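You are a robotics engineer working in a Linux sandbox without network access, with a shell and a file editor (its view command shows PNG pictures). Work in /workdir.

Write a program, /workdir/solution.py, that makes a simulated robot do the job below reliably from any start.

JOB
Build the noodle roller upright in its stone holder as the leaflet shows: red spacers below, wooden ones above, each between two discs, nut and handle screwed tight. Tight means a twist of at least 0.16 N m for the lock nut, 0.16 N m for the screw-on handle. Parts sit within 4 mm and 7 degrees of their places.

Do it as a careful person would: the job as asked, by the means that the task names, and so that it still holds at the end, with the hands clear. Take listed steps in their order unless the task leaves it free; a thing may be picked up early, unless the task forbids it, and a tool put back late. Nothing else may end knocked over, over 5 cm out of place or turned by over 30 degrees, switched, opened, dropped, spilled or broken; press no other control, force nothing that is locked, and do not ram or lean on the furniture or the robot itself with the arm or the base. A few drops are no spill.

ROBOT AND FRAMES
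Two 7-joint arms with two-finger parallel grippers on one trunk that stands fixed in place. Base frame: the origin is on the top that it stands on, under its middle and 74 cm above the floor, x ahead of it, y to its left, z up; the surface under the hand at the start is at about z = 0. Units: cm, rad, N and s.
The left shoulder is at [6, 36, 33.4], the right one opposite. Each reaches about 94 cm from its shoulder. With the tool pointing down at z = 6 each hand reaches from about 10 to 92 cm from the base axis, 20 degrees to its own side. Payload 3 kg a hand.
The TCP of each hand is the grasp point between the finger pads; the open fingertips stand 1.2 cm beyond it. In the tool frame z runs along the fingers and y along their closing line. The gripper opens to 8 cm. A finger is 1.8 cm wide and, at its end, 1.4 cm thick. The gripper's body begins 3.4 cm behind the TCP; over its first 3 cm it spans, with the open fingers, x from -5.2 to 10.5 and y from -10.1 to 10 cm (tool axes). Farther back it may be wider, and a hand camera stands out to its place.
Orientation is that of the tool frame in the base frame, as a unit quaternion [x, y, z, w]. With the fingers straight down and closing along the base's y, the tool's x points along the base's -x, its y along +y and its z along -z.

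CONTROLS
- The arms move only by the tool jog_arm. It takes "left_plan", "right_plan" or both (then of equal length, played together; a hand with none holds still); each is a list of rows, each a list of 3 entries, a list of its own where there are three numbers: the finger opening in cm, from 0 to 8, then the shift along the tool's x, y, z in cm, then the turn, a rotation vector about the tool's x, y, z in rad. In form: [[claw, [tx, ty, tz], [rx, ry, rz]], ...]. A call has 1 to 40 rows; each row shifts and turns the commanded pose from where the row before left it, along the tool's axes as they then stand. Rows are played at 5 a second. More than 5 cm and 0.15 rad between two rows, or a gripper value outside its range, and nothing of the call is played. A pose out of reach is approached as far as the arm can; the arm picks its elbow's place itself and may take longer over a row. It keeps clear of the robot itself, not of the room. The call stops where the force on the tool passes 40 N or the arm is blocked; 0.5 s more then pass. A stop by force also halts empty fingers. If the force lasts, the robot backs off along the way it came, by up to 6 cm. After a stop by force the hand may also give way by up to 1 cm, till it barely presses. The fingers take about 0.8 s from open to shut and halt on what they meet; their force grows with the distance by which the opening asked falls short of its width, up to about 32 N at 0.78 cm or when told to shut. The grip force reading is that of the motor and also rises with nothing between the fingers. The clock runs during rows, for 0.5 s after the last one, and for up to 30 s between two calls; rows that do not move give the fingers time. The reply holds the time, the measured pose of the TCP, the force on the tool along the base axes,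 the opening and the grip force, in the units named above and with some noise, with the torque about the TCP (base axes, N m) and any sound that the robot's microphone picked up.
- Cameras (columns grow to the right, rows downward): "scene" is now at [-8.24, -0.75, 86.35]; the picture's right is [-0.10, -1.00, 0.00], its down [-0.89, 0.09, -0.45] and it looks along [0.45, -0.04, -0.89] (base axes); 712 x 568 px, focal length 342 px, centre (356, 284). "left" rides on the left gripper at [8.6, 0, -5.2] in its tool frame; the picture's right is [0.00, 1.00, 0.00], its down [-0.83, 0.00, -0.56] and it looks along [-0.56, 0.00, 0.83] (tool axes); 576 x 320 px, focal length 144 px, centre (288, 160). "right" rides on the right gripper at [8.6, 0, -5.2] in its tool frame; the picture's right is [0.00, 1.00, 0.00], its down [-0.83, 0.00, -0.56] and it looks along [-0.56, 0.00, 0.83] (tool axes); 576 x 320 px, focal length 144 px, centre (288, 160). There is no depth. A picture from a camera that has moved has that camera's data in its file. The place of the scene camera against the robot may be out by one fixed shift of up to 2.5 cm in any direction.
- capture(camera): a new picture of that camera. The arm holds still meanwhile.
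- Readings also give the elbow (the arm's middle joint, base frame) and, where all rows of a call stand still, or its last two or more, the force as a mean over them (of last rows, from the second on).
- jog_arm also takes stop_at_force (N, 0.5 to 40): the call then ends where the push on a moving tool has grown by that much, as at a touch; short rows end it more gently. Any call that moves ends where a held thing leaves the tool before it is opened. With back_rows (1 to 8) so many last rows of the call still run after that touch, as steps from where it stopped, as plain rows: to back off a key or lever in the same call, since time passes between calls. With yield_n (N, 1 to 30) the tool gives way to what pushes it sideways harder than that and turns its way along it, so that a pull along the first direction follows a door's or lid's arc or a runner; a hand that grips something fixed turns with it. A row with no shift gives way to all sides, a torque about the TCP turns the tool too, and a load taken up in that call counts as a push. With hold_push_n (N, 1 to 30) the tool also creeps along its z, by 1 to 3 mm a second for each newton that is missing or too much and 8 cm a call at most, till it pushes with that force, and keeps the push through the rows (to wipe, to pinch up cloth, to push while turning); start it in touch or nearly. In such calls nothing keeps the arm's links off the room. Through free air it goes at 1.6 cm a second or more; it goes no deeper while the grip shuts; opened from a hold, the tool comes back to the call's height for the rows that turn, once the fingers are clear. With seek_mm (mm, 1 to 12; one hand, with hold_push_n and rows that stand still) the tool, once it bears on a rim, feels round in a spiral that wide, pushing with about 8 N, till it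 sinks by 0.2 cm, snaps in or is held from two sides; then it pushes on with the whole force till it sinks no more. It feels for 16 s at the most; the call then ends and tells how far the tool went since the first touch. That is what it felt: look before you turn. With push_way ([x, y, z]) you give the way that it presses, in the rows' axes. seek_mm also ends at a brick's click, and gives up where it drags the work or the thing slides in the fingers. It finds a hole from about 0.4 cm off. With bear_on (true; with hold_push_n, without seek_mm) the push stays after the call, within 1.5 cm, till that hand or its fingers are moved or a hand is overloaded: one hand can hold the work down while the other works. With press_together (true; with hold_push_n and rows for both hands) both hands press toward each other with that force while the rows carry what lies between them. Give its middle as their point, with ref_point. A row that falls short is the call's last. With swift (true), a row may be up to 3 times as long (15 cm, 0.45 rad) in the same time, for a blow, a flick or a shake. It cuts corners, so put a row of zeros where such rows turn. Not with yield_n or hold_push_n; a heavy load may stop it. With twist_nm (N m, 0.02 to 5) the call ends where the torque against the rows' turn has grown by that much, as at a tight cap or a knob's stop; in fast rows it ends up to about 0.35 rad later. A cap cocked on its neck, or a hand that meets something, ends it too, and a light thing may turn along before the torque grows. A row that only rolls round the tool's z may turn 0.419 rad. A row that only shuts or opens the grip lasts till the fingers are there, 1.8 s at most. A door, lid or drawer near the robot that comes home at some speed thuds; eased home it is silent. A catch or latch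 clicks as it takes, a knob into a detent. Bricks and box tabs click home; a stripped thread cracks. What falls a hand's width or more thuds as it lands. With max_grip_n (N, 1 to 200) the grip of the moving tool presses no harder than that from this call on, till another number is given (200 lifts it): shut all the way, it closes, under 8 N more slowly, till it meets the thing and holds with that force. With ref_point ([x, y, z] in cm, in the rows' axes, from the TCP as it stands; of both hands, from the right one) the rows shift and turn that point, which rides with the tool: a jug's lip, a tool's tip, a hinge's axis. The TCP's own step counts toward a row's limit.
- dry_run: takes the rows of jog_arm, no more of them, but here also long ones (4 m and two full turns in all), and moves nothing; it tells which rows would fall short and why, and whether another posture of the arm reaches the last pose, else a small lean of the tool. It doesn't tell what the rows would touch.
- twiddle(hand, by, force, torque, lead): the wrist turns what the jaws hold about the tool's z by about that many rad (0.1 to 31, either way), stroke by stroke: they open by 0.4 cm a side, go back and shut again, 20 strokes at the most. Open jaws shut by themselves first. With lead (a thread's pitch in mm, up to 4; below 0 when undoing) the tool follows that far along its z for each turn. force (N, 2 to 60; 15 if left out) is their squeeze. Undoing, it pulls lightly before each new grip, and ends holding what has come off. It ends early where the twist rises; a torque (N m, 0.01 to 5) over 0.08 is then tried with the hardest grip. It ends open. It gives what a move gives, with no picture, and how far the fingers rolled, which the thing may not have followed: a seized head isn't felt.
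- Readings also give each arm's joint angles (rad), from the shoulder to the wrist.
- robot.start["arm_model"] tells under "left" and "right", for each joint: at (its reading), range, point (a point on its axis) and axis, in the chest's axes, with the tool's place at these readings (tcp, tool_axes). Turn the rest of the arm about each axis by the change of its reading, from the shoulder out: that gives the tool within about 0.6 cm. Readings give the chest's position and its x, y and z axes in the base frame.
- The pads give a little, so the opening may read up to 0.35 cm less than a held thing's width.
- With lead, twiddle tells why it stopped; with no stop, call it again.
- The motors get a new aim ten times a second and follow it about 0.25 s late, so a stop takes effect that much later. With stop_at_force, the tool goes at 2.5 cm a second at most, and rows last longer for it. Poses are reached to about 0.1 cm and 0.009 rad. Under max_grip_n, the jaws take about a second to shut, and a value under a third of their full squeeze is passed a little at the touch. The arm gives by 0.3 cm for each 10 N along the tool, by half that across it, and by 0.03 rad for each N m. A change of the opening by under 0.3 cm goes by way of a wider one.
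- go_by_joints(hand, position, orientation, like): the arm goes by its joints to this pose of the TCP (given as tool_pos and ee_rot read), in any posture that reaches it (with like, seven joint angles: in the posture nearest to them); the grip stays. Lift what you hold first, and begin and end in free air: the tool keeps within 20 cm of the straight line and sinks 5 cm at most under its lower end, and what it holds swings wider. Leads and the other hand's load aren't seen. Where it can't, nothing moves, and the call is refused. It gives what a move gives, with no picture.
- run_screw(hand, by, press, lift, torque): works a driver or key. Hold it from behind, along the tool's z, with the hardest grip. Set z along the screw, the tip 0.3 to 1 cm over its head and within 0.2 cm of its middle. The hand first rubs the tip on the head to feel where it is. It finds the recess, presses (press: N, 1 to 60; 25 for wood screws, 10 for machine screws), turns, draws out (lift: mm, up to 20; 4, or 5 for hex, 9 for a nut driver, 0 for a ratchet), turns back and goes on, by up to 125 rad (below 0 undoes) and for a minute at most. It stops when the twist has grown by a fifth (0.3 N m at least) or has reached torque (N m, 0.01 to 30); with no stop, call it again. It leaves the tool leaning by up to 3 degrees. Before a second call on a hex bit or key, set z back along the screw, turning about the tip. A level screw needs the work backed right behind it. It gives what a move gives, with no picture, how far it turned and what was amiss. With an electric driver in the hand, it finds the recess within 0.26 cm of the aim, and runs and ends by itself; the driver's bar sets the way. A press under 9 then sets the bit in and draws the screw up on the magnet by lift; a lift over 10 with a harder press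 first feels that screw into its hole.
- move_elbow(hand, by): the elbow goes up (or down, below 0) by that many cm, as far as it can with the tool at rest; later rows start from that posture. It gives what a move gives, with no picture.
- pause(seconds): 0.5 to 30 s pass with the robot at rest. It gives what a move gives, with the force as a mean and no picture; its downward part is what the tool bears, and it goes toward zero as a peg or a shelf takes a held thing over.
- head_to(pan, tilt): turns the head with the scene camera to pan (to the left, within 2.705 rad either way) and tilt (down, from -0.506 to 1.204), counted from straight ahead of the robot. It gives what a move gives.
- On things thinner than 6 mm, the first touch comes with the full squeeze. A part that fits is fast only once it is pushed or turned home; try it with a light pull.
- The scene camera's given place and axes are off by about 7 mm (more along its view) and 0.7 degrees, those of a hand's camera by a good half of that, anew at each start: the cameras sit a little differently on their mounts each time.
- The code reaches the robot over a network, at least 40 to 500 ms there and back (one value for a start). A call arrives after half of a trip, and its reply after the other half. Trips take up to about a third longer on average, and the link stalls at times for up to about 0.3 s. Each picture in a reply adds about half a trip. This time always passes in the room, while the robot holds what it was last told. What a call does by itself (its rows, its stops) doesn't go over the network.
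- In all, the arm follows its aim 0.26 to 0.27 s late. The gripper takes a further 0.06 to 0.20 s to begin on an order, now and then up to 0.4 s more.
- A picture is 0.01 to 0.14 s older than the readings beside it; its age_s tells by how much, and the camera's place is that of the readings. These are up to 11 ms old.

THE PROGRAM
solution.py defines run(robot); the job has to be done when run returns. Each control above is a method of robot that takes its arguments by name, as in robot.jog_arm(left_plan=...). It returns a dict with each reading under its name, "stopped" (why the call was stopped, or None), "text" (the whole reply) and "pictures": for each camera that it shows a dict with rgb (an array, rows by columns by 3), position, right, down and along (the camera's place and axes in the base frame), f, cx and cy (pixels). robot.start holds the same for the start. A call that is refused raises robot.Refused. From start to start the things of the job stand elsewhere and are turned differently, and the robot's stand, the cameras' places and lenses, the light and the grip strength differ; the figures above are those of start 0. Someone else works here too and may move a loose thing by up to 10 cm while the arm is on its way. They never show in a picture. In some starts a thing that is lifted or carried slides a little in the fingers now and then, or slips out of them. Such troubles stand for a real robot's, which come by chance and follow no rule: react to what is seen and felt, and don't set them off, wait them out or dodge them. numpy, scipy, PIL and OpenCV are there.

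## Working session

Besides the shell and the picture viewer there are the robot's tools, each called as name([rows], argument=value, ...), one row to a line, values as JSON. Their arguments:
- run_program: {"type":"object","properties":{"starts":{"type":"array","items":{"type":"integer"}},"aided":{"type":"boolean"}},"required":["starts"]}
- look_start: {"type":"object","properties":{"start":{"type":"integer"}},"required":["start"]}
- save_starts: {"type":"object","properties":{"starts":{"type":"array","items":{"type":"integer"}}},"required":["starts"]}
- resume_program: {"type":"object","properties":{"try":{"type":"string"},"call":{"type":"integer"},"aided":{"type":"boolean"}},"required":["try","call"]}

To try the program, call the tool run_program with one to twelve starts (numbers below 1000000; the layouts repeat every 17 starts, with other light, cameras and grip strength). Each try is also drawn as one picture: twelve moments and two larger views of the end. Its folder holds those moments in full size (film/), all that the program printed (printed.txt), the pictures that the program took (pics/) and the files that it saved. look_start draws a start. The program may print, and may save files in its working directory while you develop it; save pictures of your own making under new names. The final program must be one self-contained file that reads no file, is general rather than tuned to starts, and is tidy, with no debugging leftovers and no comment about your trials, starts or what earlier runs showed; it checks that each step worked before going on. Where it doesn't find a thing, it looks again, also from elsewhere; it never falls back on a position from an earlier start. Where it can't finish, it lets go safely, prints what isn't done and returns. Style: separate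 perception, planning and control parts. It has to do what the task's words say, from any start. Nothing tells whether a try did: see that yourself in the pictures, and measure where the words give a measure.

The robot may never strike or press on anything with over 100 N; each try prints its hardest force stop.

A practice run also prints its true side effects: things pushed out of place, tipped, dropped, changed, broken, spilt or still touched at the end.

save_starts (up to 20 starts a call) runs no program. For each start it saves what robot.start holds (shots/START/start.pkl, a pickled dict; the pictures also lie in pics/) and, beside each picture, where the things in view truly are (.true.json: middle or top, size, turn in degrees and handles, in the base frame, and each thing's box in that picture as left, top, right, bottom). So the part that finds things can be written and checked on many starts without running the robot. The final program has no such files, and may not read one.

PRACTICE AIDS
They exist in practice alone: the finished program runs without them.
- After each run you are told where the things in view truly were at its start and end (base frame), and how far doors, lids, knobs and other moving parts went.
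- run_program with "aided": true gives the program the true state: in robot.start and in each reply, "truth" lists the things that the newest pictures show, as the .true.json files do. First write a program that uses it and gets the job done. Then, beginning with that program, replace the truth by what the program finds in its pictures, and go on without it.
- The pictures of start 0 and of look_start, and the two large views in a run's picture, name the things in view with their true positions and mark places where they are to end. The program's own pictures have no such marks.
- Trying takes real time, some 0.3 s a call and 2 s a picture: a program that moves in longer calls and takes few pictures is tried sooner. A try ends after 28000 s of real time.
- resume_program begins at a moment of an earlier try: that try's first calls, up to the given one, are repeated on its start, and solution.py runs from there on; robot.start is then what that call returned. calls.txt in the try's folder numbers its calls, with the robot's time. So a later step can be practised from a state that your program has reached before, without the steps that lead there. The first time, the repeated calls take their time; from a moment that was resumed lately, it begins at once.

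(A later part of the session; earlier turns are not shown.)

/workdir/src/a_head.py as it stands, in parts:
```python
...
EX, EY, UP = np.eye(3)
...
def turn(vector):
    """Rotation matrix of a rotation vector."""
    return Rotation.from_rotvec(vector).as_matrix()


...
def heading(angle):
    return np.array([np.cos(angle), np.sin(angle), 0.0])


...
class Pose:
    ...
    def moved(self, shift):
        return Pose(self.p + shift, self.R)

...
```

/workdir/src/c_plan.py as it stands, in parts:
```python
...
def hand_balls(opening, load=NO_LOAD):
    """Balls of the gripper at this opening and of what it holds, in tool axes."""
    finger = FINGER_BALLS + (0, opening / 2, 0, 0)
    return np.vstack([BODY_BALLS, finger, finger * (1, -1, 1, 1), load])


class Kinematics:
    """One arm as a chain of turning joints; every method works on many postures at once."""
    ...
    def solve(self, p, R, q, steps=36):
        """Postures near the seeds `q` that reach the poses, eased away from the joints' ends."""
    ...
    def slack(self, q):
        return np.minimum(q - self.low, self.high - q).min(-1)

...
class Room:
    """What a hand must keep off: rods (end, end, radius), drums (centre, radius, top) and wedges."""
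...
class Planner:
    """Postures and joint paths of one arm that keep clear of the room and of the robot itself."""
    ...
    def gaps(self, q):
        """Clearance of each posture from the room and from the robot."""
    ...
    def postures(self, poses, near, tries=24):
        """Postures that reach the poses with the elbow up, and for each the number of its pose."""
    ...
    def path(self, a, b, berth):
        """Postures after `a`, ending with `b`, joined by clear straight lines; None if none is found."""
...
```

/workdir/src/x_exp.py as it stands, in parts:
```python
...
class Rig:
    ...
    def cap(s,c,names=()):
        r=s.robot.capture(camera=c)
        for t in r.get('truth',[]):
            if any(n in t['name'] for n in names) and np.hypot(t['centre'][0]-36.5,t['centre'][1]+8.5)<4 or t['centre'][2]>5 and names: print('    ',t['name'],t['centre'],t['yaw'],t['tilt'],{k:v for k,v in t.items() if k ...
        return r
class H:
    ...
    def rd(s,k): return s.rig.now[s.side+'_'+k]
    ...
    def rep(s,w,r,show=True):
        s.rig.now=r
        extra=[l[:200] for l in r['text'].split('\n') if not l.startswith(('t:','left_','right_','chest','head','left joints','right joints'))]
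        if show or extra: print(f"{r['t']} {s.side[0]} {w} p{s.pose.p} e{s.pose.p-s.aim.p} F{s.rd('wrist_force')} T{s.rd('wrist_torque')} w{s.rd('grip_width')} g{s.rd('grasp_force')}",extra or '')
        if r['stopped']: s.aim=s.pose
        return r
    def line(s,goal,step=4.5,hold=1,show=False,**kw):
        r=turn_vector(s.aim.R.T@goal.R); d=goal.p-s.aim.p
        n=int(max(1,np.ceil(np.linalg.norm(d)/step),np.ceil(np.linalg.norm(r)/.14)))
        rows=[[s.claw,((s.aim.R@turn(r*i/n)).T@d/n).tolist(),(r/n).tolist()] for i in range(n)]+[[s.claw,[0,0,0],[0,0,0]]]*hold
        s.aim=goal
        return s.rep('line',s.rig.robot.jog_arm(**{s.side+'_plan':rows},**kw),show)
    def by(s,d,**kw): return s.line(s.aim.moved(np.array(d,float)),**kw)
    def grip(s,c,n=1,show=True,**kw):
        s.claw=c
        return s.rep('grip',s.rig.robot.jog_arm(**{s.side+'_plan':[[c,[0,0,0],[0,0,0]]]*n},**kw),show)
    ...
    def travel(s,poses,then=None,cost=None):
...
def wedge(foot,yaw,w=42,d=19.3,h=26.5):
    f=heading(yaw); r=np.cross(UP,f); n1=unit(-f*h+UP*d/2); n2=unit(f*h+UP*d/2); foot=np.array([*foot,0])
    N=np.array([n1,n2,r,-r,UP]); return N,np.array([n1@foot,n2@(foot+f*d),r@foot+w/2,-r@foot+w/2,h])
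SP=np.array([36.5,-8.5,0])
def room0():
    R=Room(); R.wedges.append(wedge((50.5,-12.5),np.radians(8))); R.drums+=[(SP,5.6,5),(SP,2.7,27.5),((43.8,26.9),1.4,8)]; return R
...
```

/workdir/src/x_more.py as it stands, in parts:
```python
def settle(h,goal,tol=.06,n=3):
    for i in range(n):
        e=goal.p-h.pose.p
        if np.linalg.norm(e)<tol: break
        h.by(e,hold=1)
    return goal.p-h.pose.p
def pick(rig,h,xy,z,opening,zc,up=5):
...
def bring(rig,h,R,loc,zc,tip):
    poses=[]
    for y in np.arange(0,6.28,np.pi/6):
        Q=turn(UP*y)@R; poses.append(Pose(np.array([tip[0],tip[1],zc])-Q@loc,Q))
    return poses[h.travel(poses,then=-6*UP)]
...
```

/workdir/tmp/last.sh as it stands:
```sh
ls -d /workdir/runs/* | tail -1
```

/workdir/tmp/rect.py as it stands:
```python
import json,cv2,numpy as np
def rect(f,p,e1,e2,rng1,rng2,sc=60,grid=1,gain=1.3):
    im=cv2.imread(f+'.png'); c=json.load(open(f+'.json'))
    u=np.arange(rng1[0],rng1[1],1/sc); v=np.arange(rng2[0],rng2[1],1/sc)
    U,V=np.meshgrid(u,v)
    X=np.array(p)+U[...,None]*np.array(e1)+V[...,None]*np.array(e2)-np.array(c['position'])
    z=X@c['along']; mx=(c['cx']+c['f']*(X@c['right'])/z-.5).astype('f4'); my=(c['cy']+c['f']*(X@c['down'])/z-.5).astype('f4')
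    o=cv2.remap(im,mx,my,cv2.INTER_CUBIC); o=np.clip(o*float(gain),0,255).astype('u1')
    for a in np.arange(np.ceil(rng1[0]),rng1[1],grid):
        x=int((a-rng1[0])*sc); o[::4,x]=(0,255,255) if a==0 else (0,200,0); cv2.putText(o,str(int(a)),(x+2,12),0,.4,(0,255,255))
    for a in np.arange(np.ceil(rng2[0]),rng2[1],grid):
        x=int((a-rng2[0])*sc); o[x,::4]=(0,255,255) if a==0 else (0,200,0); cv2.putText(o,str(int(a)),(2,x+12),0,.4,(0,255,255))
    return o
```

View /workdir/tmp/m.png

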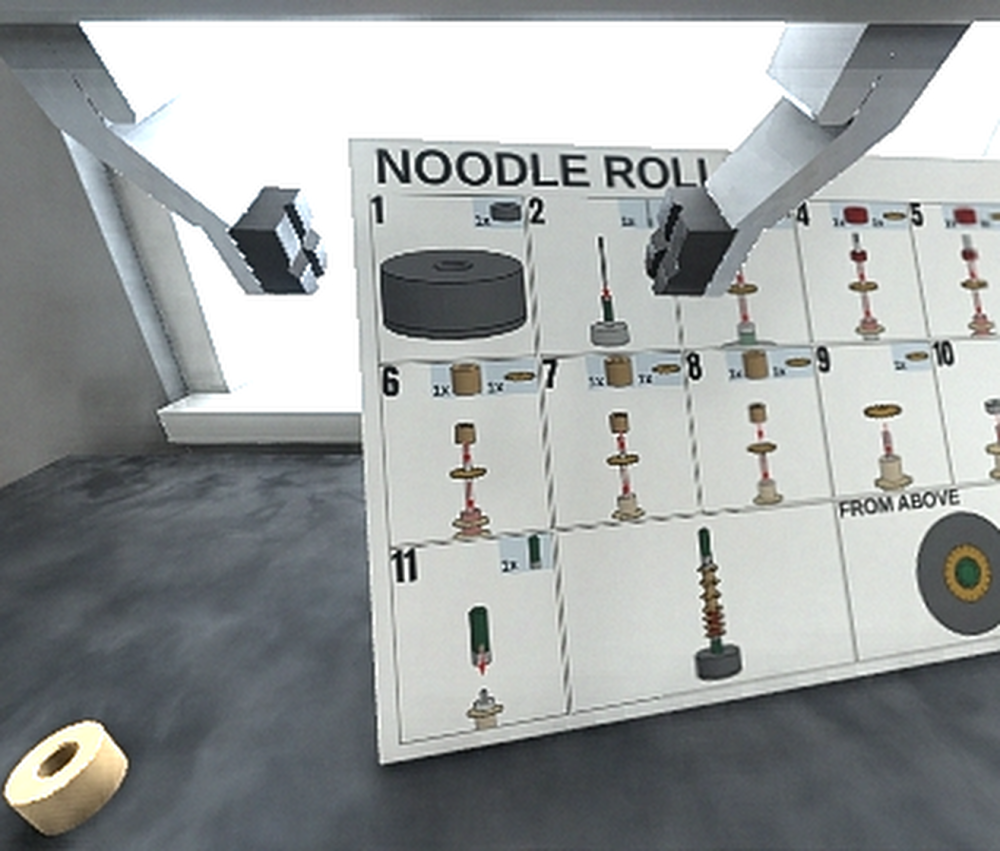

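```bash
cd /workdir && ls runs/003_start0/pics | grep png | tr '\n' ' '; sed -n '/def run/,$p' runs/003_start0/solution.py; cut -c1-160 runs/003_start0/printed.txt | tail -12; cat tmp/t1.py | head -20
```

```text
000_left.png 000_right.png 000_scene.png 006_right.png 009_right.png 012_right.png 015_right.png 019_right.png 021_right.png 022_left.png 025_right.png 026_left.png 028_left.png 038_scene.png 046_scene.png 054_scene.png 062_scene.png 079_scene.png 087_scene.png 094_scene.png def run(robot):
    L,Rr=setup(robot)
    t0=time.time()
    def cap(c): robot.capture(camera=c)
    Rr.go([40,-25,34],down())
    L.go([45,27,34],down())
    L.go([36,8,26],down(0))
    for cam in ([36,-14,28],[36,-8,26]):
        p,R=look(np.array(cam,float),[34,8,28]); q=best(Rr,p,R); print(np.round(q,2))
        Rr.joints(p,R,q); cap('right')
    p,R=look(np.array([36,-14,28.]),[34,8,28]); Rr.joints(p,R,best(Rr,p,R))
    L.go([36,8,26],down(-45)); cap('right')
    L.go([36,8,26],down(-90)); cap('right')
    L.go([36,8,26],down(0))
    L.go([36,8,26],down(90)); cap('right')
    L.grip(0,5); cap('right'); cap('left')
    L.grip(2.8,5); cap('right'); cap('left')
    L.grip(5.2,5); cap('left')
    L.grip(8,5)
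    L.go([40,25,30],down(0))
    Rr.joints([40,-30,30],down(0),[0.23,-0.251,0.133,2.33,0.038,1.061,0.34])
    for tgt in [(22.9,-45.2,6),(24.3,-37.1,6),(19.7,-37.8,6),(25.7,-29,6)]:
        for yaw in (180,90,0):
            print('==',tgt,yaw)
            Rr.dry(tgt,down(yaw))
            q=best(Rr,tgt,down(yaw)); print(None if q is None else np.round(q,2))
            if q is not None:
                if Rr.joints(np.array(tgt)+[0,0,2],down(yaw),q):
                    Rr.go(np.array(tgt)-[0,0,1.5],down(yaw)); cap('scene')
                    Rr.go(np.array(tgt)+[0,0,6],down(yaw))
                    Rr.joints([40,-30,30],down(0),[0.23,-0.251,0.133,2.33,0.038,1.061,0.34])
    print('real',time.time()-t0)
127.5 r joints p[ 25.68 -29.02   8.02] err [-0.02 -0.02  0.02] [ 0.2 -0.2  0. ] q[1.1, 0.16, -0.94, 2.81, -2.62, -0.26, 1.23] F[-0.2, -0.3, 0.2] T[-0.02, -0.02,
129.1 r go p[ 25.73 -29.03   4.48] err [ 0.03 -0.03 -0.02] [-0.3  0.3  0. ] q[0.56, 0.23, -0.5, 2.85, -2.29, -0.14, 0.79] F[-0.1, 0.2, -0.6] T[0.04, -0.01, -0.0
131.9 r go p[ 25.61 -29.05  12.  ] err [-0.09 -0.05  0.  ] [0.2 0.1 0.2] q[2.1, 0.11, -1.87, 2.79, -2.86, -0.4, 1.54] F[-0.3, 0.3, 0.1] T[0.01, 0.0, -0.01] w8.0
137.2 r joints p[ 40.   -30.    29.98] err [ 0.    0.   -0.02] [-0.1  0.  -0.1] q[-0.17, -0.64, 0.34, 2.73, 0.23, 1.03, -0.01] F[0.3, 0.4, 0.8] T[0.0, -0.02, 0.
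== (25.7, -29, 6) 0
dry (25.7, -29, 6) right hand would fall short: row 1 (row 1: the arm would meet the robot's body; short by 10.6 cm and 0.0 rad; another posture of the arm reac
[-0.05  0.2   0.61  2.81  2.53 -0.2  -1.99]
141.9 r joints p[ 25.67 -28.96   8.02] err [-0.03  0.04  0.02] [ 0.1  0.1 -0.1] q[-0.46, 0.17, 0.99, 2.81, 2.6, -0.28, -2.1] F[-0.1, -0.7, 0.0] T[-0.01, -0.01, 
143.4 r go p[ 25.71 -29.04   4.54] err [ 0.01 -0.04  0.04] [-0.1  0.   0.2] q[0.17, 0.22, 0.48, 2.87, 2.24, -0.13, -1.61] F[-1.6, 0.8, -0.1] T[0.01, -0.04, -0.0
146.2 r go p[ 25.75 -28.91  11.93] err [ 0.05  0.09 -0.07] [ 0.  -0.1  0. ] q[-1.37, 0.11, 1.82, 2.79, 2.87, -0.39, -2.44] F[0.1, 0.0, -0.3] T[-0.04, 0.05, -0.0
150.8 r joints p[ 39.99 -29.98  30.02] err [-0.01  0.02  0.02] [-0.1  0.2  0.2] q[-0.17, -0.64, 0.34, 2.73, 0.23, 1.04, -0.02] F[0.2, 0.3, 0.8] T[0.0, 0.0, 0.0]
real 136.40331983566284
exec(open('/workdir/src/kin0.py').read())
st=pickle.load(open('/workdir/shots/0/start.pkl','rb'))
k=Kin(st,'right')
print(k.fk([-0.654, -1.278, 1.522, 3.033, 1.492, 1.286, -0.539])[0], '30.63 -27.6 11.99')
print(k.fk([0.131, 0.494, 0.625, 2.131, -0.908, 0.579, 1.44])[0],'49.52  4.09 12.29')
p,R,P,A=k.fk(np.zeros(7)); print(np.round(P,2),np.round(A,2),p,np.round(R,2))
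p,R,P,A=Kin(st,'left').fk(np.zeros(7)); print(np.round(P,2),np.round(A,2),p,np.round(R,2))
rng=np.random.default_rng(0)
for tgt in [(19.7,-37.8,3),(19.6,-46,3),(25,-36,3)]:
  for tilt in (0,20):
    yaw=np.degrees(np.arctan2(tgt[1]+36,tgt[0]-6))+180
    t=time.time()
    q,ok=k.ik(np.array(tgt),down(yaw,-tilt),rng.uniform(k.lim[:,0],k.lim[:,1],(200,7)))
    q=q[ok]; m=np.minimum(q-k.lim[:,0],k.lim[:,1]-q).min(1); o=np.argsort(-m)
    print(tgt,tilt,len(q),time.time()-t); print(np.round(np.c_[q[o[:5]],m[o[:5]],k.fk(q[o[:5]])[2][:,3]],2) if len(q) else '')
```

```bash
cd /workdir && cat > tmp/t7.py <<'EOF'
import sys; sys.path.insert(0,'tmp')
from rect import *
a=rect('runs/003_start0/pics/009_right',(36,8,26),(-1,0,0),(0,0,-1),(-9,14),(-14,3),sc=32)
b=rect('runs/003_start0/pics/019_right',(36,8,26),(-1,0,0),(0,0,-1),(-11.5,11.5),(-14,3),sc=32)
c=rect('runs/003_start0/pics/015_right',(36,8,26),(-1,0,0),(0,0,-1),(-11.5,11.5),(-14,3),sc=32)
d=rect('runs/003_start0/pics/012_right',(36,8,26),(-1,0,0),(0,0,-1),(-11.5,11.5),(-14,3),sc=32)
cv2.imwrite('tmp/m.png',np.vstack([np.hstack([a,b]),np.hstack([c,d])]))
EOF
python3 tmp/t7.py
```

```text
(no output)
```

View /workdir/tmp/m.png

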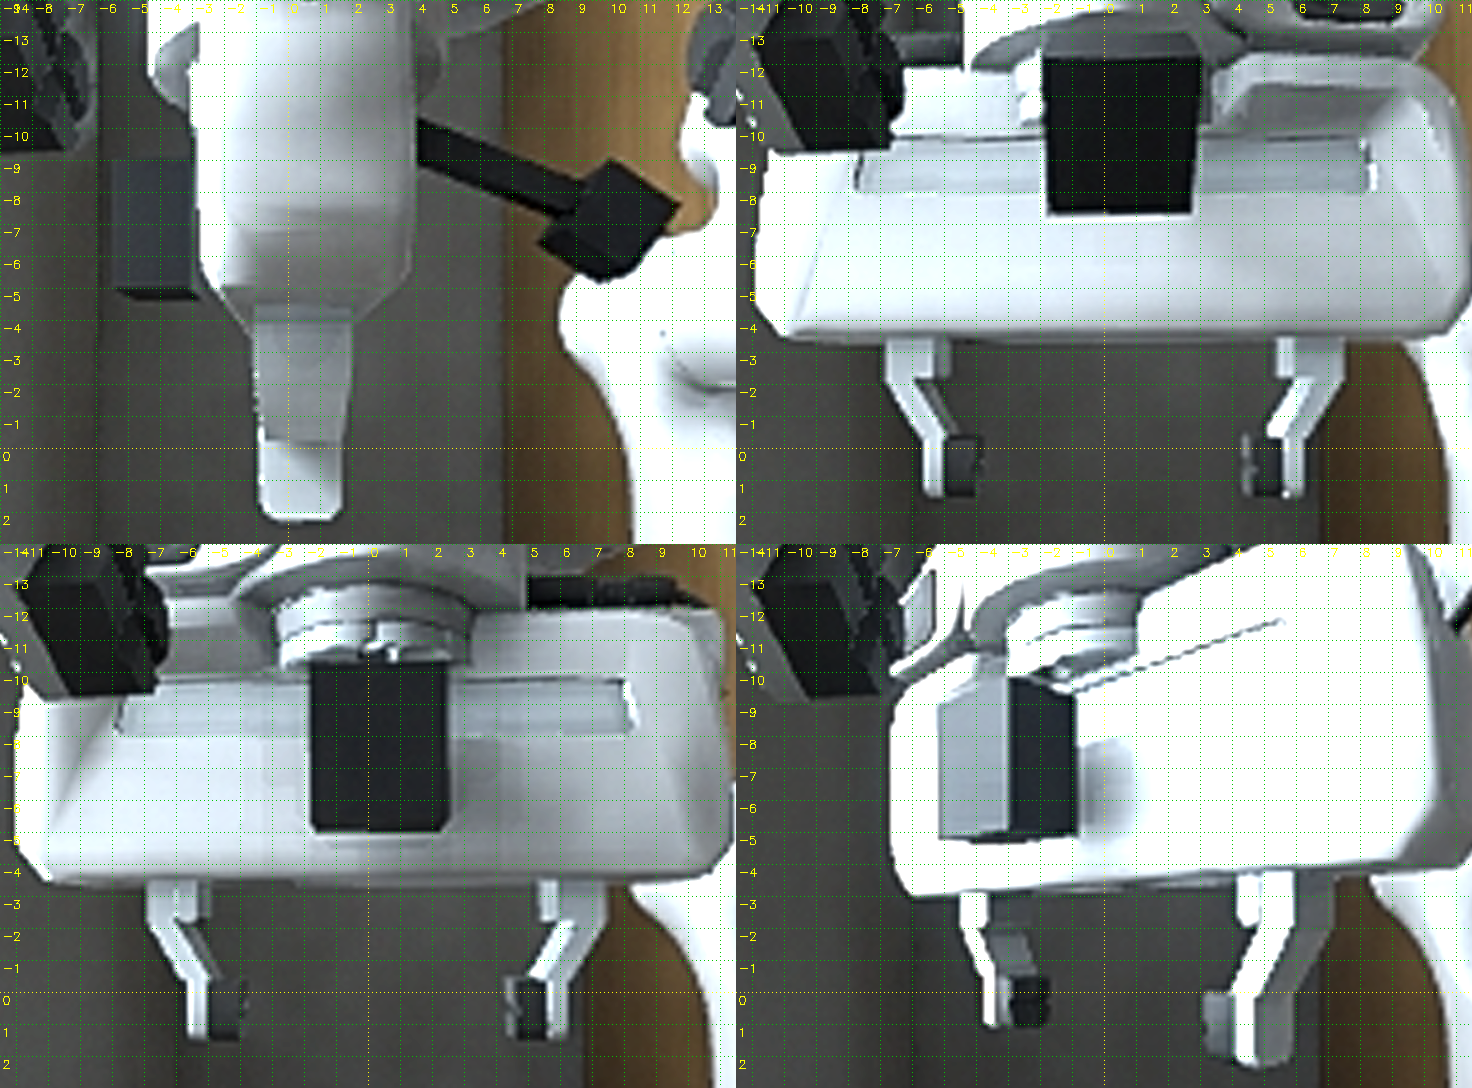

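```bash
cd /workdir && cat >> src/x_more.py <<'EOF'
def roll(h,ang,dz=0,claw=None,rate=.4,pre=0,**kw):
    n=int(np.ceil(abs(ang)/rate)); 
    if claw is not None: h.claw=claw
    rows=[[h.claw,[0,0,0],[0,0,0]]]*pre+[[h.claw,[0,0,dz/n],[0,0,ang/n]]]*n
    h.aim=Pose(h.aim.p+h.aim.R[:,2]*dz,h.aim.R@turn(UP*ang))
    return h.rep(f'roll {ang:.2f}',h.rig.robot.jog_arm(**{h.side+'_plan':rows},**kw),True)
def tr(r,names=('nut','spindle','handle')):
    print('     ',[(t['name'][-7:],t['centre'],t['yaw'],t['tilt']) for t in r.get('truth',[]) if any(n in t['name'] for n in names) and t['centre'][2]>5])
EOF
cat src/a_head.py src/c_plan.py src/x_exp.py src/x_more.py > solution.py; cat >> solution.py <<'EOF'
def run(robot):
    rig=Rig(robot); L,R=rig.h['left'],rig.h['right']; rig.room=room0(); tip=SP+[0,.05,27.4]
    print(L.kin.low,L.kin.high)
    Q,loc=pick(rig,L,(38,26.3),1.4,5,.55)
    g=bring(rig,L,Q,loc,tip[2]+.55+3,tip)
    a=g.moved(np.array([0,0,-2.3])); L.line(a); settle(L,a,.07,2)
    L.by([0,0,-2.5],step=.2,show=True,stop_at_force=4); tr(robot.capture(camera='left'))
    for i in range(8):
        L.grip(0,1,show=False)
        roll(L,3.0,dz=.07,rate=.3 if i<4 else .15); print('      q',L.q); tr(robot.capture(camera='left'))
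        L.grip(4,1,show=False); roll(L,-3.0)
EOF
```

```text
(no output)
```

resume_program(try="009_start0", call=323, aided=true)

```text
start 0: the program ran to its end; ended at 646 s after 54 calls; force stops 0; side effects: none; picture: runs/011_start0/film.png
truly, at the start (base frame, cm): roller spindle middle [20.4, 18.0, 1.0], turned 147.0 degrees; fluted disc middle [27.0, -20.9, 2.2], turned -100.0 degrees; short spacer middle [32.3, 6.1, 0.6], turned 79.0 degrees; fluted disc middle [25.7, -29.0, 2.2], turned -100.0 degrees; short spacer middle [32.7, 18.7, 0.6], turned -86.0 degrees; fluted disc middle [24.3, -37.1, 2.2], turned -100.0 degrees; short spacer middle [42.6, 7.5, 0.6], turned -32.0 degrees; fluted disc middle [22.9, -45.2, 2.2], turned -100.0 degrees; long spacer middle [32.7, 12.5, 1.3], turned 170.0 degrees; fluted disc middle [34.2, -26.3, 2.2], turned -100.0 degrees; long spacer middle [26.7, 0.9, 1.3], turned -89.0 degrees; fluted disc middle [32.8, -34.4, 2.2], turned -100.0 degrees; long spacer middle [47.7, 20.0, 1.3], turned -71.0 degrees; fluted disc middle [31.5, -42.5, 2.2], turned -100.0 degrees; lock nut middle [38.0, 26.3, 0.6], turned -79.0 degrees; screw-on handle middle [43.8, 26.9, 4.0], turned -82.0 degrees
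truly, at the end (base frame, cm): roller spindle middle [36.4, -8.5, 14.2], turned 62.0 degrees; fluted disc middle [36.5, -8.4, 11.1], turned -59.0 degrees; fluted disc middle [36.4, -8.5, 13.0], turned -24.0 degrees; fluted disc middle [36.5, -8.4, 14.8], turned 1.0 degrees; short spacer middle [36.4, -8.5, 13.9], turned 126.0 degrees; fluted disc middle [36.5, -8.4, 18.0], turned 59.0 degrees; long spacer middle [36.5, -8.5, 16.4], turned -33.0 degrees; fluted disc middle [36.4, -8.5, 9.3], turned 63.0 degrees; fluted disc middle [36.5, -8.5, 21.1], turned -25.0 degrees; long spacer middle [36.5, -8.5, 22.7], turned 120.0 degrees; fluted disc middle [36.5, -8.5, 24.2], turned 3.0 degrees; lock nut middle [36.4, -8.5, 25.9], turned 56.0 degrees; screw-on handle middle [43.8, 26.9, 4.0], turned -82.0 degrees; stone holder middle [36.5, -8.5, 2.5], turned -90.0 degrees; peg board middle [28.9, -33.7, 1.2], turned -100.0 degrees; leaflet middle [61.4, -11.9, 13.3], turned -81.0 degrees
2, -0.09, -0.04] w2.82 g31.5 
      q [-0.24  1.71  1.96  2.06 -1.51  1.98 -3.65]
      [('spindle', [36.4, -8.5, 14.2], 175.0, 0), ('ock nut', [36.4, -8.4, 26.2], 6.0, 0)]
582.5 l roll -3.00 p[36.46 -8.31 26.9 ] e[-0.02  0.1  -0.03] F[0.5, 0.2, -0.6] T[-0.01, 0.03, -0.05] w4.02 g0.2 
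587.1 l roll 3.00 p[36.42 -8.32 26.89] e[-0.06  0.09  0.03] F[0.0, -1.4, 0.6] T[-0.08, -0.14, 0.01] w2.79 g31.9 
      q [-0.24  1.72  1.96  2.07 -1.52  1.98 -3.65]
      [('spindle', [36.5, -8.4, 14.2], 151.0, 0), ('ock nut', [36.5, -8.3, 26.1], -165.0, 0)]
591.9 l roll -3.00 p[36.46 -8.31 26.79] e[-0.02  0.1  -0.07] F[1.0, 0.0, -0.5] T[-0.02, 0.04, 0.05] w3.99 g0.0 
597.0 l roll 3.00 p[36.44 -8.33 26.74] e[-0.04  0.08 -0.05] F[1.5, -1.0, 0.1] T[-0.15, -0.08, 0.01] w2.77 g32.2 
      q [-0.25  1.73  1.96  2.07 -1.52  1.98 -3.65]
      [('spindle', [36.5, -8.4, 14.2], 100.0, 0), ('ock nut', [36.5, -8.3, 26.1], 23.0, 0)]
601.5 l roll -3.00 p[36.42 -8.35 26.66] e[-0.06  0.06 -0.13] F[0.3, 0.4, 0.9] T[0.01, 0.0, -0.03] w3.97 g0.0 
608.0 l roll 3.00 p[36.44 -8.35 26.65] e[-0.04  0.06 -0.07] F[0.1, -0.6, 0.1] T[-0.13, -0.08, -0.03] w2.75 g32.2 
      q [-0.26  1.68  1.93  2.07 -1.49  1.94 -3.64]
      [('spindle', [36.4, -8.4, 14.2], -20.0, 0), ('ock nut', [36.4, -8.4, 26.0], -149.0, 0)]
613.0 l roll -3.00 p[36.4  -8.44 26.77] e[-0.08 -0.03  0.05] F[0.6, 0.7, 0.0] T[0.02, -0.01, 0.04] w3.99 g0.1 
619.4 l roll 3.00 p[36.41 -8.36 26.7 ] e[-0.07  0.05  0.05] F[0.6, -1.6, 0.5] T[-0.07, 0.0, 0.02] w2.82 g31.5 
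      q [-0.28  1.64  1.91  2.07 -1.46  1.9  -3.65]
      [('spindle', [36.5, -8.4, 14.2], -135.0, 0), ('ock nut', [36.4, -8.3, 26.0], 39.0, 0)]
624.3 l roll -3.00 p[36.4  -8.35 26.7 ] e[-0.08  0.06  0.05] F[0.5, 0.7, -1.6] T[0.04, -0.01, -0.02] w3.99 g0.1 
630.7 l roll 3.00 p[36.42 -8.36 26.69] e[-0.06  0.05  0.11] F[1.5, -0.5, 0.3] T[-0.1, -0.08, 0.0] w2.85 g32.1 
      q [-0.28  1.62  1.91  2.07 -1.46  1.89 -3.64]
      [('spindle', [36.5, -8.4, 14.2], 121.0, 0), ('ock nut', [36.4, -8.4, 26.0], -133.0, 0)]
635.2 l roll -3.00 p[36.41 -8.37 26.74] e[-0.07  0.04  0.16] F[0.0, 0.3, 0.0] T[0.0, 0.02, 0.01] w4.01 g0.1 
641.6 l roll 3.00 p[36.35 -8.37 26.73] e[-0.13  0.04  0.22] F[0.3, -0.9, 1.2] T[-0.11, -0.05, -0.03] w2.77 g32.0 
      q [-0.29  1.59  1.89  2.07 -1.43  1.86 -3.65]
      [('spindle', [36.4, -8.4, 14.2], 62.0, 0), ('ock nut', [36.3, -8.4, 25.9], 56.0, 0)]
646.0 l roll -3.00 p[36.33 -8.39 26.76] e[-0.15  0.02  0.25] F[-0.6, 0.0, 0.5] T[0.05, -0.03, -0.01] w3.97 g0.1
```

```bash
cd /workdir; head -14 runs/011_start0/printed.txt | cut -c1-200; cat > tmp/t8.py <<'EOF'
exec(open('src/a_head.py').read()+open('src/c_plan.py').read()+open('src/x_exp.py').read())
st=pickle.load(open('shots/0/start.pkl','rb'))
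def sideways(az,p): 
    z=heading(az)*np.cos(p)-UP*np.sin(p); x=heading(az)*np.sin(p)+UP*np.cos(p); return np.array([x,np.cross(z,x),z]).T
for side in ('right',):
  k=Kinematics(st,side)
  for sp in [(36.5,-8.5),(35,-20),(41,-20),(35,1),(41,1)]:
    room=Room(); room.wedges.append(wedge((sp[0]+12,sp[1]),0))
    P=Planner(k,room,hand_balls(4.5),(np.array([[0,100,0.]]),np.array([1.])))
    print(sp)
    for az in range(20,140,15):
        R=sideways(np.radians(az),np.radians(16)); a=Pose(np.array([*sp,7.4])-R[:,2]*.8,R)
        q,i=P.postures([a],np.zeros(7)+1,60)
        if not len(q): print(az,'none'); continue
        q2,ok=k.solve(np.array([a.p-6*heading(np.radians(az))]*len(q)),np.array([R]*len(q)),q,12)
        g1,g2=P.gaps(q); g2=np.minimum(g2,P.gaps(q2)[1]); sl=np.minimum(k.slack(q),k.slack(q2))*ok
        b=np.argmax(np.minimum(g1,1)/4+np.minimum(g2,7)/4+np.minimum(sl,.4)*4)
        print('  ',az,q[b],f'{g1[b]:.1f} {g2[b]:.1f} {sl[b]:.2f}')
EOF
python3 tmp/t8.py
```

```text
[-2.86 -1.73 -2.86  0.1  -2.86 -0.58 -3.65] [2.86 1.73 2.86 3.04 2.86 3.12 2.08]
540.5 l travel hops 1 plan 0.0 g2.2 8.3 sl0.27 dq0.03 q[ 1.73 -0.93 -1.8   2.77 -1.51  0.89 -2.41]
546.5 l grip p[37.97 26.24  1.39] e[-0.06 -0.1  -0.11] F[0.5, 0.0, 0.5] T[0.03, -0.02, 0.01] w2.82 g32.4 
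554.9 l travel hops 3 plan 0.2 g2.3 8.7 sl0.45 dq0.07 q[ 2.34 -0.06 -1.35  2.12 -0.08  1.03 -2.64]
561.2 l line p[36.48 -8.41 27.07] e[-0.03 -0.03  0.06] F[0.4, 0.6, -0.5] T[0.04, 0.0, 0.03] w2.82 g31.7 ["stopped in row 14 (left hand): the force on the tool changed by as much as was asked; the comm
      [('spindle', [36.5, -8.4, 14.2], -101.0, 0), ('ock nut', [36.5, -8.4, 26.2], -79.0, 0)]
568.9 l roll 3.00 p[36.5  -8.41 27.06] e[0.02 0.   0.06] F[0.7, -1.1, -1.2] T[-0.08, -0.04, 0.03] w2.82 g31.3 ['left hand out of reach, approached as far as the arm can: row 7 (row 7: joint 2, 7 at it
      q [-0.24  1.72  1.97  2.06 -1.52  1.99 -3.64]
      [('spindle', [36.5, -8.4, 14.2], -144.0, 0), ('ock nut', [36.5, -8.4, 26.2], 179.0, 0)]
573.2 l roll -3.00 p[36.48 -8.42 27.05] e[ 0.   -0.01  0.05] F[0.6, 0.5, -1.3] T[0.01, -0.02, -0.03] w4.0 g0.0 
578.0 l roll 3.00 p[36.38 -8.43 27.01] e[-0.1  -0.02  0.08] F[0.2, -0.2, 2.1] T[-0.12, -0.09, -0.04] w2.82 g31.5 
      q [-0.24  1.71  1.96  2.06 -1.51  1.98 -3.65]
      [('spindle', [36.4, -8.5, 14.2], 175.0, 0), ('ock nut', [36.4, -8.4, 26.2], 6.0, 0)]
582.5 l roll -3.00 p[36.46 -8.31 26.9 ] e[-0.02  0.1  -0.03] F[0.5, 0.2, -0.6] T[-0.01, 0.03, -0.05] w4.02 g0.2 
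(36.5, -8.5)
   20 [ 2.1   0.62 -0.87  2.78 -2.34  0.97  0.38] 3.2 4.5 0.15
   35 [-0.7  -1.07  2.17  2.8  -2.58  0.92  0.94] 3.2 -0.8 0.11
   50 [-1.13  1.3   0.97  2.76  2.57  0.75 -1.18] 3.2 -0.3 0.16
   65 [ 2.06 -1.18 -2.08  2.68  2.34  0.5  -0.86] 3.2 5.6 0.26
   80 [ 2.29 -0.83 -2.12  2.67  1.89  0.64 -0.24] 3.2 9.6 0.27
   95 [ 0.33  0.41 -0.04  2.62  1.75  1.29  0.11] 3.2 10.1 0.40
   110 [-0.52  0.63  0.75  2.52  1.19  0.93  0.27] 1.2 9.3 0.52
   125 [-0.66  0.82  0.88  2.42  0.69  0.92  0.55] -3.0 8.6 0.62
(35, -20)
   20 [ 2.2   0.76 -0.86  3.01 -2.38  1.08  0.7 ] 3.2 -2.9 0.00
   35 [-1.31  0.9   0.86  3.    2.39  1.02 -0.85] 3.2 -4.4 0.00
   50 [-1.74  1.42  0.93  2.8   2.32  0.24 -1.25] 3.2 -0.0 0.17
   65 [ 1.89 -0.71 -2.16  2.88  1.82  0.75 -0.29] 3.2 6.9 0.09
   80 [-0.35  0.36  0.25  2.81  1.64  1.21 -0.03] 3.2 9.4 0.23
   95 [ 0.82  0.58 -0.82  2.69  1.58  1.7   0.03] 3.2 10.5 0.35
   110 [-0.87  0.59  0.75  2.61  0.86  1.02  0.31] 1.2 9.2 0.43
   125 [-0.92  0.72  0.82  2.5   0.5   1.08  0.51] -3.0 8.7 0.54
(41, -20)
   20 [ 1.34  0.42 -0.62  2.95 -2.82  1.35  0.29] 3.2 -0.4 0.00
   35 [ 0.38  0.31 -0.1   2.96  2.81  1.42 -0.01] 3.2 1.6 0.00
   50 [ 1.57 -1.4  -2.1   2.67  2.36  0.27 -1.12] 3.2 5.1 0.27
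   65 [-1.18  0.75  1.    2.73  1.8   0.69 -0.19] 3.2 9.8 0.23
   80 [ 0.1   0.4  -0.15  2.67  1.69  1.34  0.09] 3.2 10.2 0.37
   95 [-0.91  0.63  0.79  2.57  1.1   0.93  0.28] 3.2 9.3 0.47
   110 [-0.87  0.69  0.76  2.45  0.77  1.03  0.44] 1.2 8.8 0.59
   125 [-1.27  1.3   1.07  2.33 -0.18  1.07  1.1 ] -3.0 8.3 0.43
(35, 1)
   20 [ 2.05  0.6  -0.77  2.58 -2.16  0.89  0.15] 3.2 3.7 0.35
   35 [ 1.25  0.39 -0.15  2.69 -2.65  1.21  0.02] 3.2 7.2 0.20
   50 [-0.77  1.35  1.    2.68  2.77  1.01 -1.22] 3.2 4.6 0.09
   65 [-0.5   0.86  0.97  2.64  2.6   0.89 -0.63] 3.2 6.7 0.25
   80 [-0.39  0.71  0.9   2.58  2.24  0.81 -0.29] 3.2 9.4 0.33
   95 [-0.41  0.75  0.91  2.51  1.81  0.72 -0.03] 3.2 10.5 0.44
   110 [-0.35  0.73  0.84  2.44  1.4   0.79  0.24] 1.2 9.4 0.57
   125 [-0.46  0.9   0.93  2.35  0.84  0.77  0.55] -3.0 8.6 0.69
(41, 1)
   20 [ 1.59  0.52 -0.51  2.52 -2.36  1.01  0.06] 3.2 6.6 0.39
   35 [ 1.59  0.52 -0.58  2.58 -2.74  1.07  0.22] 3.2 9.3 0.12
   50 [-0.75  1.3   1.05  2.54  2.79  0.88 -1.13] 3.2 8.4 0.07
   65 [-0.41  0.77  0.9   2.51  2.52  0.85 -0.43] 3.2 9.0 0.34
   80 [-0.42  0.78  0.9   2.44  2.11  0.71 -0.18] 3.2 9.8 0.47
   95 [-0.4   0.78  0.87  2.38  1.66  0.7   0.12] 3.2 9.9 0.58
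   110 [-0.32  0.77  0.77  2.29  1.26  0.83  0.37] 1.2 9.1 0.73
   125 [-0.45  0.95  0.89  2.19  0.72  0.86  0.67] -3.0 8.4 0.77
```

```bash
cd /workdir && cat >> src/x_more.py <<'EOF'
def sideways(az,p): 
    z=heading(az)*np.cos(p)-UP*np.sin(p); x=heading(az)*np.sin(p)+UP*np.cos(p); return np.array([x,np.cross(z,x),z]).T
def hold(rig,h,xy,zc=7.1,p=16,delta=.8):
    azs=np.radians(np.arange(65,115,10)); poses=[]
    for az in azs:
        Q=sideways(az,np.radians(p)); poses.append(Pose(np.array([*xy,zc])-Q[:,2]*delta-6*heading(az),Q))
    h.grip(5,1,show=False)
    k=h.travel(poses); rig.cap(h.side); f=heading(azs[k])
    h.by(4*f,step=1,show=True); settle(h,poses[k].moved(4*f),.07,2); h.by(2*f,step=.3,show=True,stop_at_force=4); rig.cap(h.side)
    return f
EOF
cat src/a_head.py src/c_plan.py src/x_exp.py src/x_more.py > solution.py; cat >> solution.py <<'EOF'
def run(robot):
    rig=Rig(robot); L,R=rig.h['left'],rig.h['right']; rig.room=room0(); tip=SP+[0,.05,27.4]
    Q,loc=pick(rig,L,(38,26.3),1.4,5,.55)
    g=bring(rig,L,Q,loc,tip[2]+.55+3,tip)
    a=g.moved(np.array([0,0,-2.3])); L.line(a); settle(L,a,.07,2)
    L.by([0,0,-2.5],step=.2,show=True,stop_at_force=4); tr(robot.capture(camera='left'))
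    L.grip(4,1,show=False); roll(L,L.q[6]-1.6); print(L.q)
    hold(rig,R,(36.47,-8.45)); tr(robot.capture(camera='scene'),('spindle','holder'))
    R.grip(0,1); R.grip(0,4); tr(robot.capture(camera='left'))
    for i in range(9):
        L.grip(0,1,show=False)
        r=roll(L,4.8,dz=.12,rate=.3,twist_nm=.1); tr(robot.capture(camera='left'))
        if r['stopped']: break
        L.grip(4,1,show=False); roll(L,L.q[6]-1.6)
    L.grip(0,4)
EOF
```

```text
(no output)
```

resume_program(try="009_start0", call=323, aided=true)

```text
start 0: the program ran to its end; ended at 670 s after 68 calls; force stops 0; side effects: nr spindle is still touched; nr nut is still touched; picture: runs/012_start0/film.png
truly, at the start (base frame, cm): roller spindle middle [20.4, 18.0, 1.0], turned 147.0 degrees; fluted disc middle [27.0, -20.9, 2.2], turned -100.0 degrees; short spacer middle [32.3, 6.1, 0.6], turned 79.0 degrees; fluted disc middle [25.7, -29.0, 2.2], turned -100.0 degrees; short spacer middle [32.7, 18.7, 0.6], turned -86.0 degrees; fluted disc middle [24.3, -37.1, 2.2], turned -100.0 degrees; short spacer middle [42.6, 7.5, 0.6], turned -32.0 degrees; fluted disc middle [22.9, -45.2, 2.2], turned -100.0 degrees; long spacer middle [32.7, 12.5, 1.3], turned 170.0 degrees; fluted disc middle [34.2, -26.3, 2.2], turned -100.0 degrees; long spacer middle [26.7, 0.9, 1.3], turned -89.0 degrees; fluted disc middle [32.8, -34.4, 2.2], turned -100.0 degrees; long spacer middle [47.7, 20.0, 1.3], turned -71.0 degrees; fluted disc middle [31.5, -42.5, 2.2], turned -100.0 degrees; lock nut middle [38.0, 26.3, 0.6], turned -79.0 degrees; screw-on handle middle [43.8, 26.9, 4.0], turned -82.0 degrees
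truly, at the end (base frame, cm): roller spindle middle [36.5, -8.5, 14.2], turned -101.0 degrees; fluted disc middle [36.5, -8.5, 11.1], turned 139.0 degrees; fluted disc middle [36.5, -8.4, 13.0], turned 173.0 degrees; fluted disc middle [36.5, -8.5, 14.8], turned -162.0 degrees; short spacer middle [36.5, -8.4, 13.9], turned -37.0 degrees; fluted disc middle [36.6, -8.4, 18.0], turned -104.0 degrees; long spacer middle [36.4, -8.5, 16.4], turned 164.0 degrees; fluted disc middle [36.4, -8.4, 9.3], turned -100.0 degrees; long spacer middle [36.5, -8.5, 19.5], turned -58.0 degrees; fluted disc middle [36.5, -8.4, 21.1], turned 172.0 degrees; long spacer middle [36.5, -8.4, 22.7], turned -43.0 degrees; fluted disc middle [36.5, -8.4, 24.2], turned -160.0 degrees; lock nut middle [36.6, -8.5, 25.3], turned -71.0 degrees; screw-on handle middle [43.8, 26.9, 4.0], turned -82.0 degrees; stone holder middle [36.5, -8.5, 2.5], turned -90.0 degrees; leaflet middle [61.4, -11.9, 13.3], turned -81.0 degrees
4.2], -101.0, 0), ('ock nut', [36.5, -8.5, 26.1], 6.0, 0)]
595.4 l roll -4.78 p[36.47 -8.49 26.95] e[-0.04  0.   -0.04] F[-0.3, 0.4, -0.7] T[0.0, 0.03, 0.04] w3.99 g0.0 
601.2 l roll 4.80 p[36.53 -8.51 26.85] e[ 0.02 -0.02 -0.02] F[-0.3, 0.9, 0.2] T[-0.01, 0.05, 0.07] w2.81 g32.2 
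      [('spindle', [36.5, -8.5, 14.2], -101.0, 0), ('ock nut', [36.5, -8.6, 26.0], 91.0, 0)]
606.4 l roll -4.80 p[36.55 -8.43 26.79] e[ 0.04  0.06 -0.08] F[0.7, -0.2, 0.2] T[0.03, 0.02, 0.0] w3.99 g0.1 
612.8 l roll 4.80 p[36.55 -8.41 26.62] e[ 0.04  0.08 -0.13] F[-1.0, 0.6, -0.3] T[-0.14, 0.15, 0.01] w2.79 g32.5 
      [('spindle', [36.5, -8.5, 14.2], -101.0, 0), ('ock nut', [36.6, -8.5, 25.9], 176.0, 0)]
619.4 l roll -4.82 p[36.59 -8.46 26.6 ] e[ 0.08  0.03 -0.15] F[0.3, -0.7, 0.6] T[-0.02, 0.01, -0.01] w4.05 g0.2 
624.7 l roll 4.80 p[36.54 -8.46 26.51] e[ 0.03  0.03 -0.12] F[-0.1, 1.0, 0.7] T[-0.09, 0.04, -0.03] w2.81 g32.1 
      [('spindle', [36.5, -8.5, 14.2], -101.0, 0), ('ock nut', [36.6, -8.5, 25.8], -99.0, 0)]
630.1 l roll -4.80 p[36.53 -8.41 26.44] e[ 0.02  0.08 -0.19] F[0.4, 1.4, -0.5] T[-0.01, -0.01, 0.02] w4.02 g0.0 
635.5 l roll 4.80 p[36.53 -8.39 26.33] e[ 0.02  0.1  -0.18] F[0.4, -1.1, 0.0] T[-0.04, 0.03, 0.02] w2.8 g31.9 
      [('spindle', [36.5, -8.4, 14.2], -101.0, 0), ('ock nut', [36.5, -8.4, 25.7], -14.0, 0)]
640.8 l roll -4.80 p[36.51 -8.47 26.32] e[-0.    0.02 -0.19] F[-0.6, 0.1, 0.1] T[0.01, -0.01, -0.01] w4.0 g0.1 
646.2 l roll 4.80 p[36.58 -8.51 26.17] e[ 0.07 -0.02 -0.22] F[-0.3, -1.1, 3.2] T[-0.17, 0.04, -0.02] w2.79 g32.1 
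      [('spindle', [36.5, -8.5, 14.2], -102.0, 0), ('ock nut', [36.5, -8.5, 25.6], 70.0, 0)]
652.1 l roll -4.81 p[36.45 -8.51 26.15] e[-0.06 -0.02 -0.24] F[0.0, 0.4, 0.6] T[0.03, 0.01, 0.0] w3.99 g0.0 
657.6 l roll 4.80 p[36.55 -8.46 26.01] e[ 0.04  0.03 -0.26] F[0.6, -0.5, 2.8] T[-0.13, 0.09, -0.02] w2.78 g32.0 
      [('spindle', [36.5, -8.5, 14.2], -101.0, 0), ('ock nut', [36.5, -8.4, 25.4], 155.0, 0)]
662.7 l roll -4.79 p[36.62 -8.35 26.02] e[ 0.11  0.14 -0.25] F[-0.5, 0.7, -0.5] T[0.03, -0.01, -0.02] w4.0 g0.0 
667.7 l roll 4.80 p[36.55 -8.44 25.94] e[ 0.04  0.05 -0.21] F[-0.4, 0.0, 1.0] T[0.03, 0.1, -0.03] w2.8 g32.0 ['stopped in row 15 (left hand): the torque grew by the amount asked; the commanded pose is now the measured one']
      [('spindle', [36.5, -8.5, 14.2], -101.0, 0), ('ock nut', [36.6, -8.5, 25.3], -71.0, 0)]
669.9 l grip p[36.53 -8.47 25.94] e[-0.02 -0.03  0.  ] F[-0.3, -0.3, 1.3] T[0.03, 0.1, 0.0] w2.8 g31.6
```

```bash
cd /workdir; head -30 $(sh tmp/last.sh)/printed.txt | cut -c1-250
```

```text
540.4 l travel hops 1 plan 0.0 g2.2 8.3 sl0.27 dq0.03 q[ 1.73 -0.92 -1.81  2.77 -1.51  0.89 -2.4 ]
546.5 l grip p[37.99 26.29  1.43] e[-0.05 -0.08 -0.05] F[-0.5, 0.8, -0.7] T[0.02, 0.0, 0.02] w2.8 g31.7 
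555.0 l travel hops 3 plan 0.2 g2.3 8.7 sl0.45 dq0.10 q[ 2.31 -0.06 -1.33  2.12 -0.07  1.03 -2.64]
562.6 l line p[36.51 -8.49 27.11] e[-0.03 -0.04  0.03] F[-0.4, -0.2, -0.6] T[0.0, -0.03, 0.05] w2.8 g32.6 ["stopped in row 14 (left hand): the force on the tool changed by as much as was asked; the commanded pose now lies on the row's line, as far al
      [('spindle', [36.5, -8.5, 14.2], -101.0, 0), ('ock nut', [36.5, -8.5, 26.2], -79.0, 0)]
567.7 l roll -4.42 p[36.52 -8.44 27.07] e[ 0.01  0.05 -0.04] F[-0.6, 0.5, -0.5] T[-0.04, 0.0, -0.02] w4.03 g0.1 
[ 2.36  1.01 -1.68  2.1   1.03  1.38  1.05]
573.0 r travel hops 2 plan 0.0 g1.6 7.9 sl0.39 dq0.04 q[ 1.84 -1.27 -2.1   2.64  0.06  0.5   0.99]
575.4 r line p[ 37.15 -11.21   7.33] e[-0.04 -0.09  0.01] F[-0.1, 0.2, 0.2] T[0.0, 0.0, 0.03] w5.04 g0.1 
579.1 r line p[36.65 -9.17  7.37] e[-0.06 -0.06  0.06] F[-0.1, 0.4, -0.3] T[-0.01, 0.01, 0.0] w5.04 g0.1 
      [('spindle', [36.5, -8.5, 14.2], -101.0, 0)]
582.1 r grip p[36.65 -9.17  7.37] e[-0.06 -0.06  0.06] F[-0.1, 0.1, 1.0] T[0.03, 0.0, 0.01] w2.56 g32.2 
583.8 r grip p[36.65 -9.17  7.37] e[-0.06 -0.06  0.06] F[0.3, 0.0, 0.2] T[0.01, -0.02, 0.0] w2.56 g31.9 
      [('spindle', [36.5, -8.5, 14.2], -101.0, 0), ('ock nut', [36.5, -8.5, 26.2], -79.0, 0)]
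589.9 l roll 4.80 p[36.5  -8.44 26.98] e[-0.01  0.05 -0.01] F[-0.3, 0.5, 0.2] T[0.02, -0.03, -0.03] w2.79 g31.8 
      [('spindle', [36.5, -8.5, 14.2], -101.0, 0), ('ock nut', [36.5, -8.5, 26.1], 6.0, 0)]
595.4 l roll -4.78 p[36.47 -8.49 26.95] e[-0.04  0.   -0.04] F[-0.3, 0.4, -0.7] T[0.0, 0.03, 0.04] w3.99 g0.0 
601.2 l roll 4.80 p[36.53 -8.51 26.85] e[ 0.02 -0.02 -0.02] F[-0.3, 0.9, 0.2] T[-0.01, 0.05, 0.07] w2.81 g32.2 
      [('spindle', [36.5, -8.5, 14.2], -101.0, 0), ('ock nut', [36.5, -8.6, 26.0], 91.0, 0)]
606.4 l roll -4.80 p[36.55 -8.43 26.79] e[ 0.04  0.06 -0.08] F[0.7, -0.2, 0.2] T[0.03, 0.02, 0.0] w3.99 g0.1 
612.8 l roll 4.80 p[36.55 -8.41 26.62] e[ 0.04  0.08 -0.13] F[-1.0, 0.6, -0.3] T[-0.14, 0.15, 0.01] w2.79 g32.5 
      [('spindle', [36.5, -8.5, 14.2], -101.0, 0), ('ock nut', [36.6, -8.5, 25.9], 176.0, 0)]
619.4 l roll -4.82 p[36.59 -8.46 26.6 ] e[ 0.08  0.03 -0.15] F[0.3, -0.7, 0.6] T[-0.02, 0.01, -0.01] w4.05 g0.2 
624.7 l roll 4.80 p[36.54 -8.46 26.51] e[ 0.03  0.03 -0.12] F[-0.1, 1.0, 0.7] T[-0.09, 0.04, -0.03] w2.81 g32.1 
      [('spindle', [36.5, -8.5, 14.2], -101.0, 0), ('ock nut', [36.6, -8.5, 25.8], -99.0, 0)]
630.1 l roll -4.80 p[36.53 -8.41 26.44] e[ 0.02  0.08 -0.19] F[0.4, 1.4, -0.5] T[-0.01, -0.01, 0.02] w4.02 g0.0 
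635.5 l roll 4.80 p[36.53 -8.39 26.33] e[ 0.02  0.1  -0.18] F[0.4, -1.1, 0.0] T[-0.04, 0.03, 0.02] w2.8 g31.9 
      [('spindle', [36.5, -8.4, 14.2], -101.0, 0), ('ock nut', [36.5, -8.4, 25.7], -14.0, 0)]
640.8 l roll -4.80 p[36.51 -8.47 26.32] e[-0.    0.02 -0.19] F[-0.6, 0.1, 0.1] T[0.01, -0.01, -0.01] w4.0 g0.1 
646.2 l roll 4.80 p[36.58 -8.51 26.17] e[ 0.07 -0.02 -0.22] F[-0.3, -1.1, 3.2] T[-0.17, 0.04, -0.02] w2.79 g32.1 
```

```bash
cd /workdir && tail -3 runs/012_start0/calls.txt; cat src/a_head.py src/c_plan.py src/x_exp.py src/x_more.py > solution.py; cat >> solution.py <<'EOF'
def run(robot):
    rig=Rig(robot); L,R=rig.h['left'],rig.h['right']; rig.room=room0(); tip=SP+[0,.05,27.4]; R.claw=0
    for i in range(4):
        L.grip(4,1,show=False); roll(L,L.q[6]-1.0); print(L.q)
        L.grip(0,1,show=False)
        r=roll(L,4.2,dz=.1,rate=.2,twist_nm=.15); tr(robot.capture(camera='left')); print(L.q)
        if r['stopped']: break
    L.grip(0,6)
    for i in range(8):
        roll(L,.06,rate=.03); r=L.grip(0,6); tr(robot.capture(camera='left'))
        if abs(L.rd('wrist_torque')[2])>.4: break
EOF
```

```text
389 667.7 s jog_arm
390 668.0 s capture
391 669.9 s jog_arm
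```

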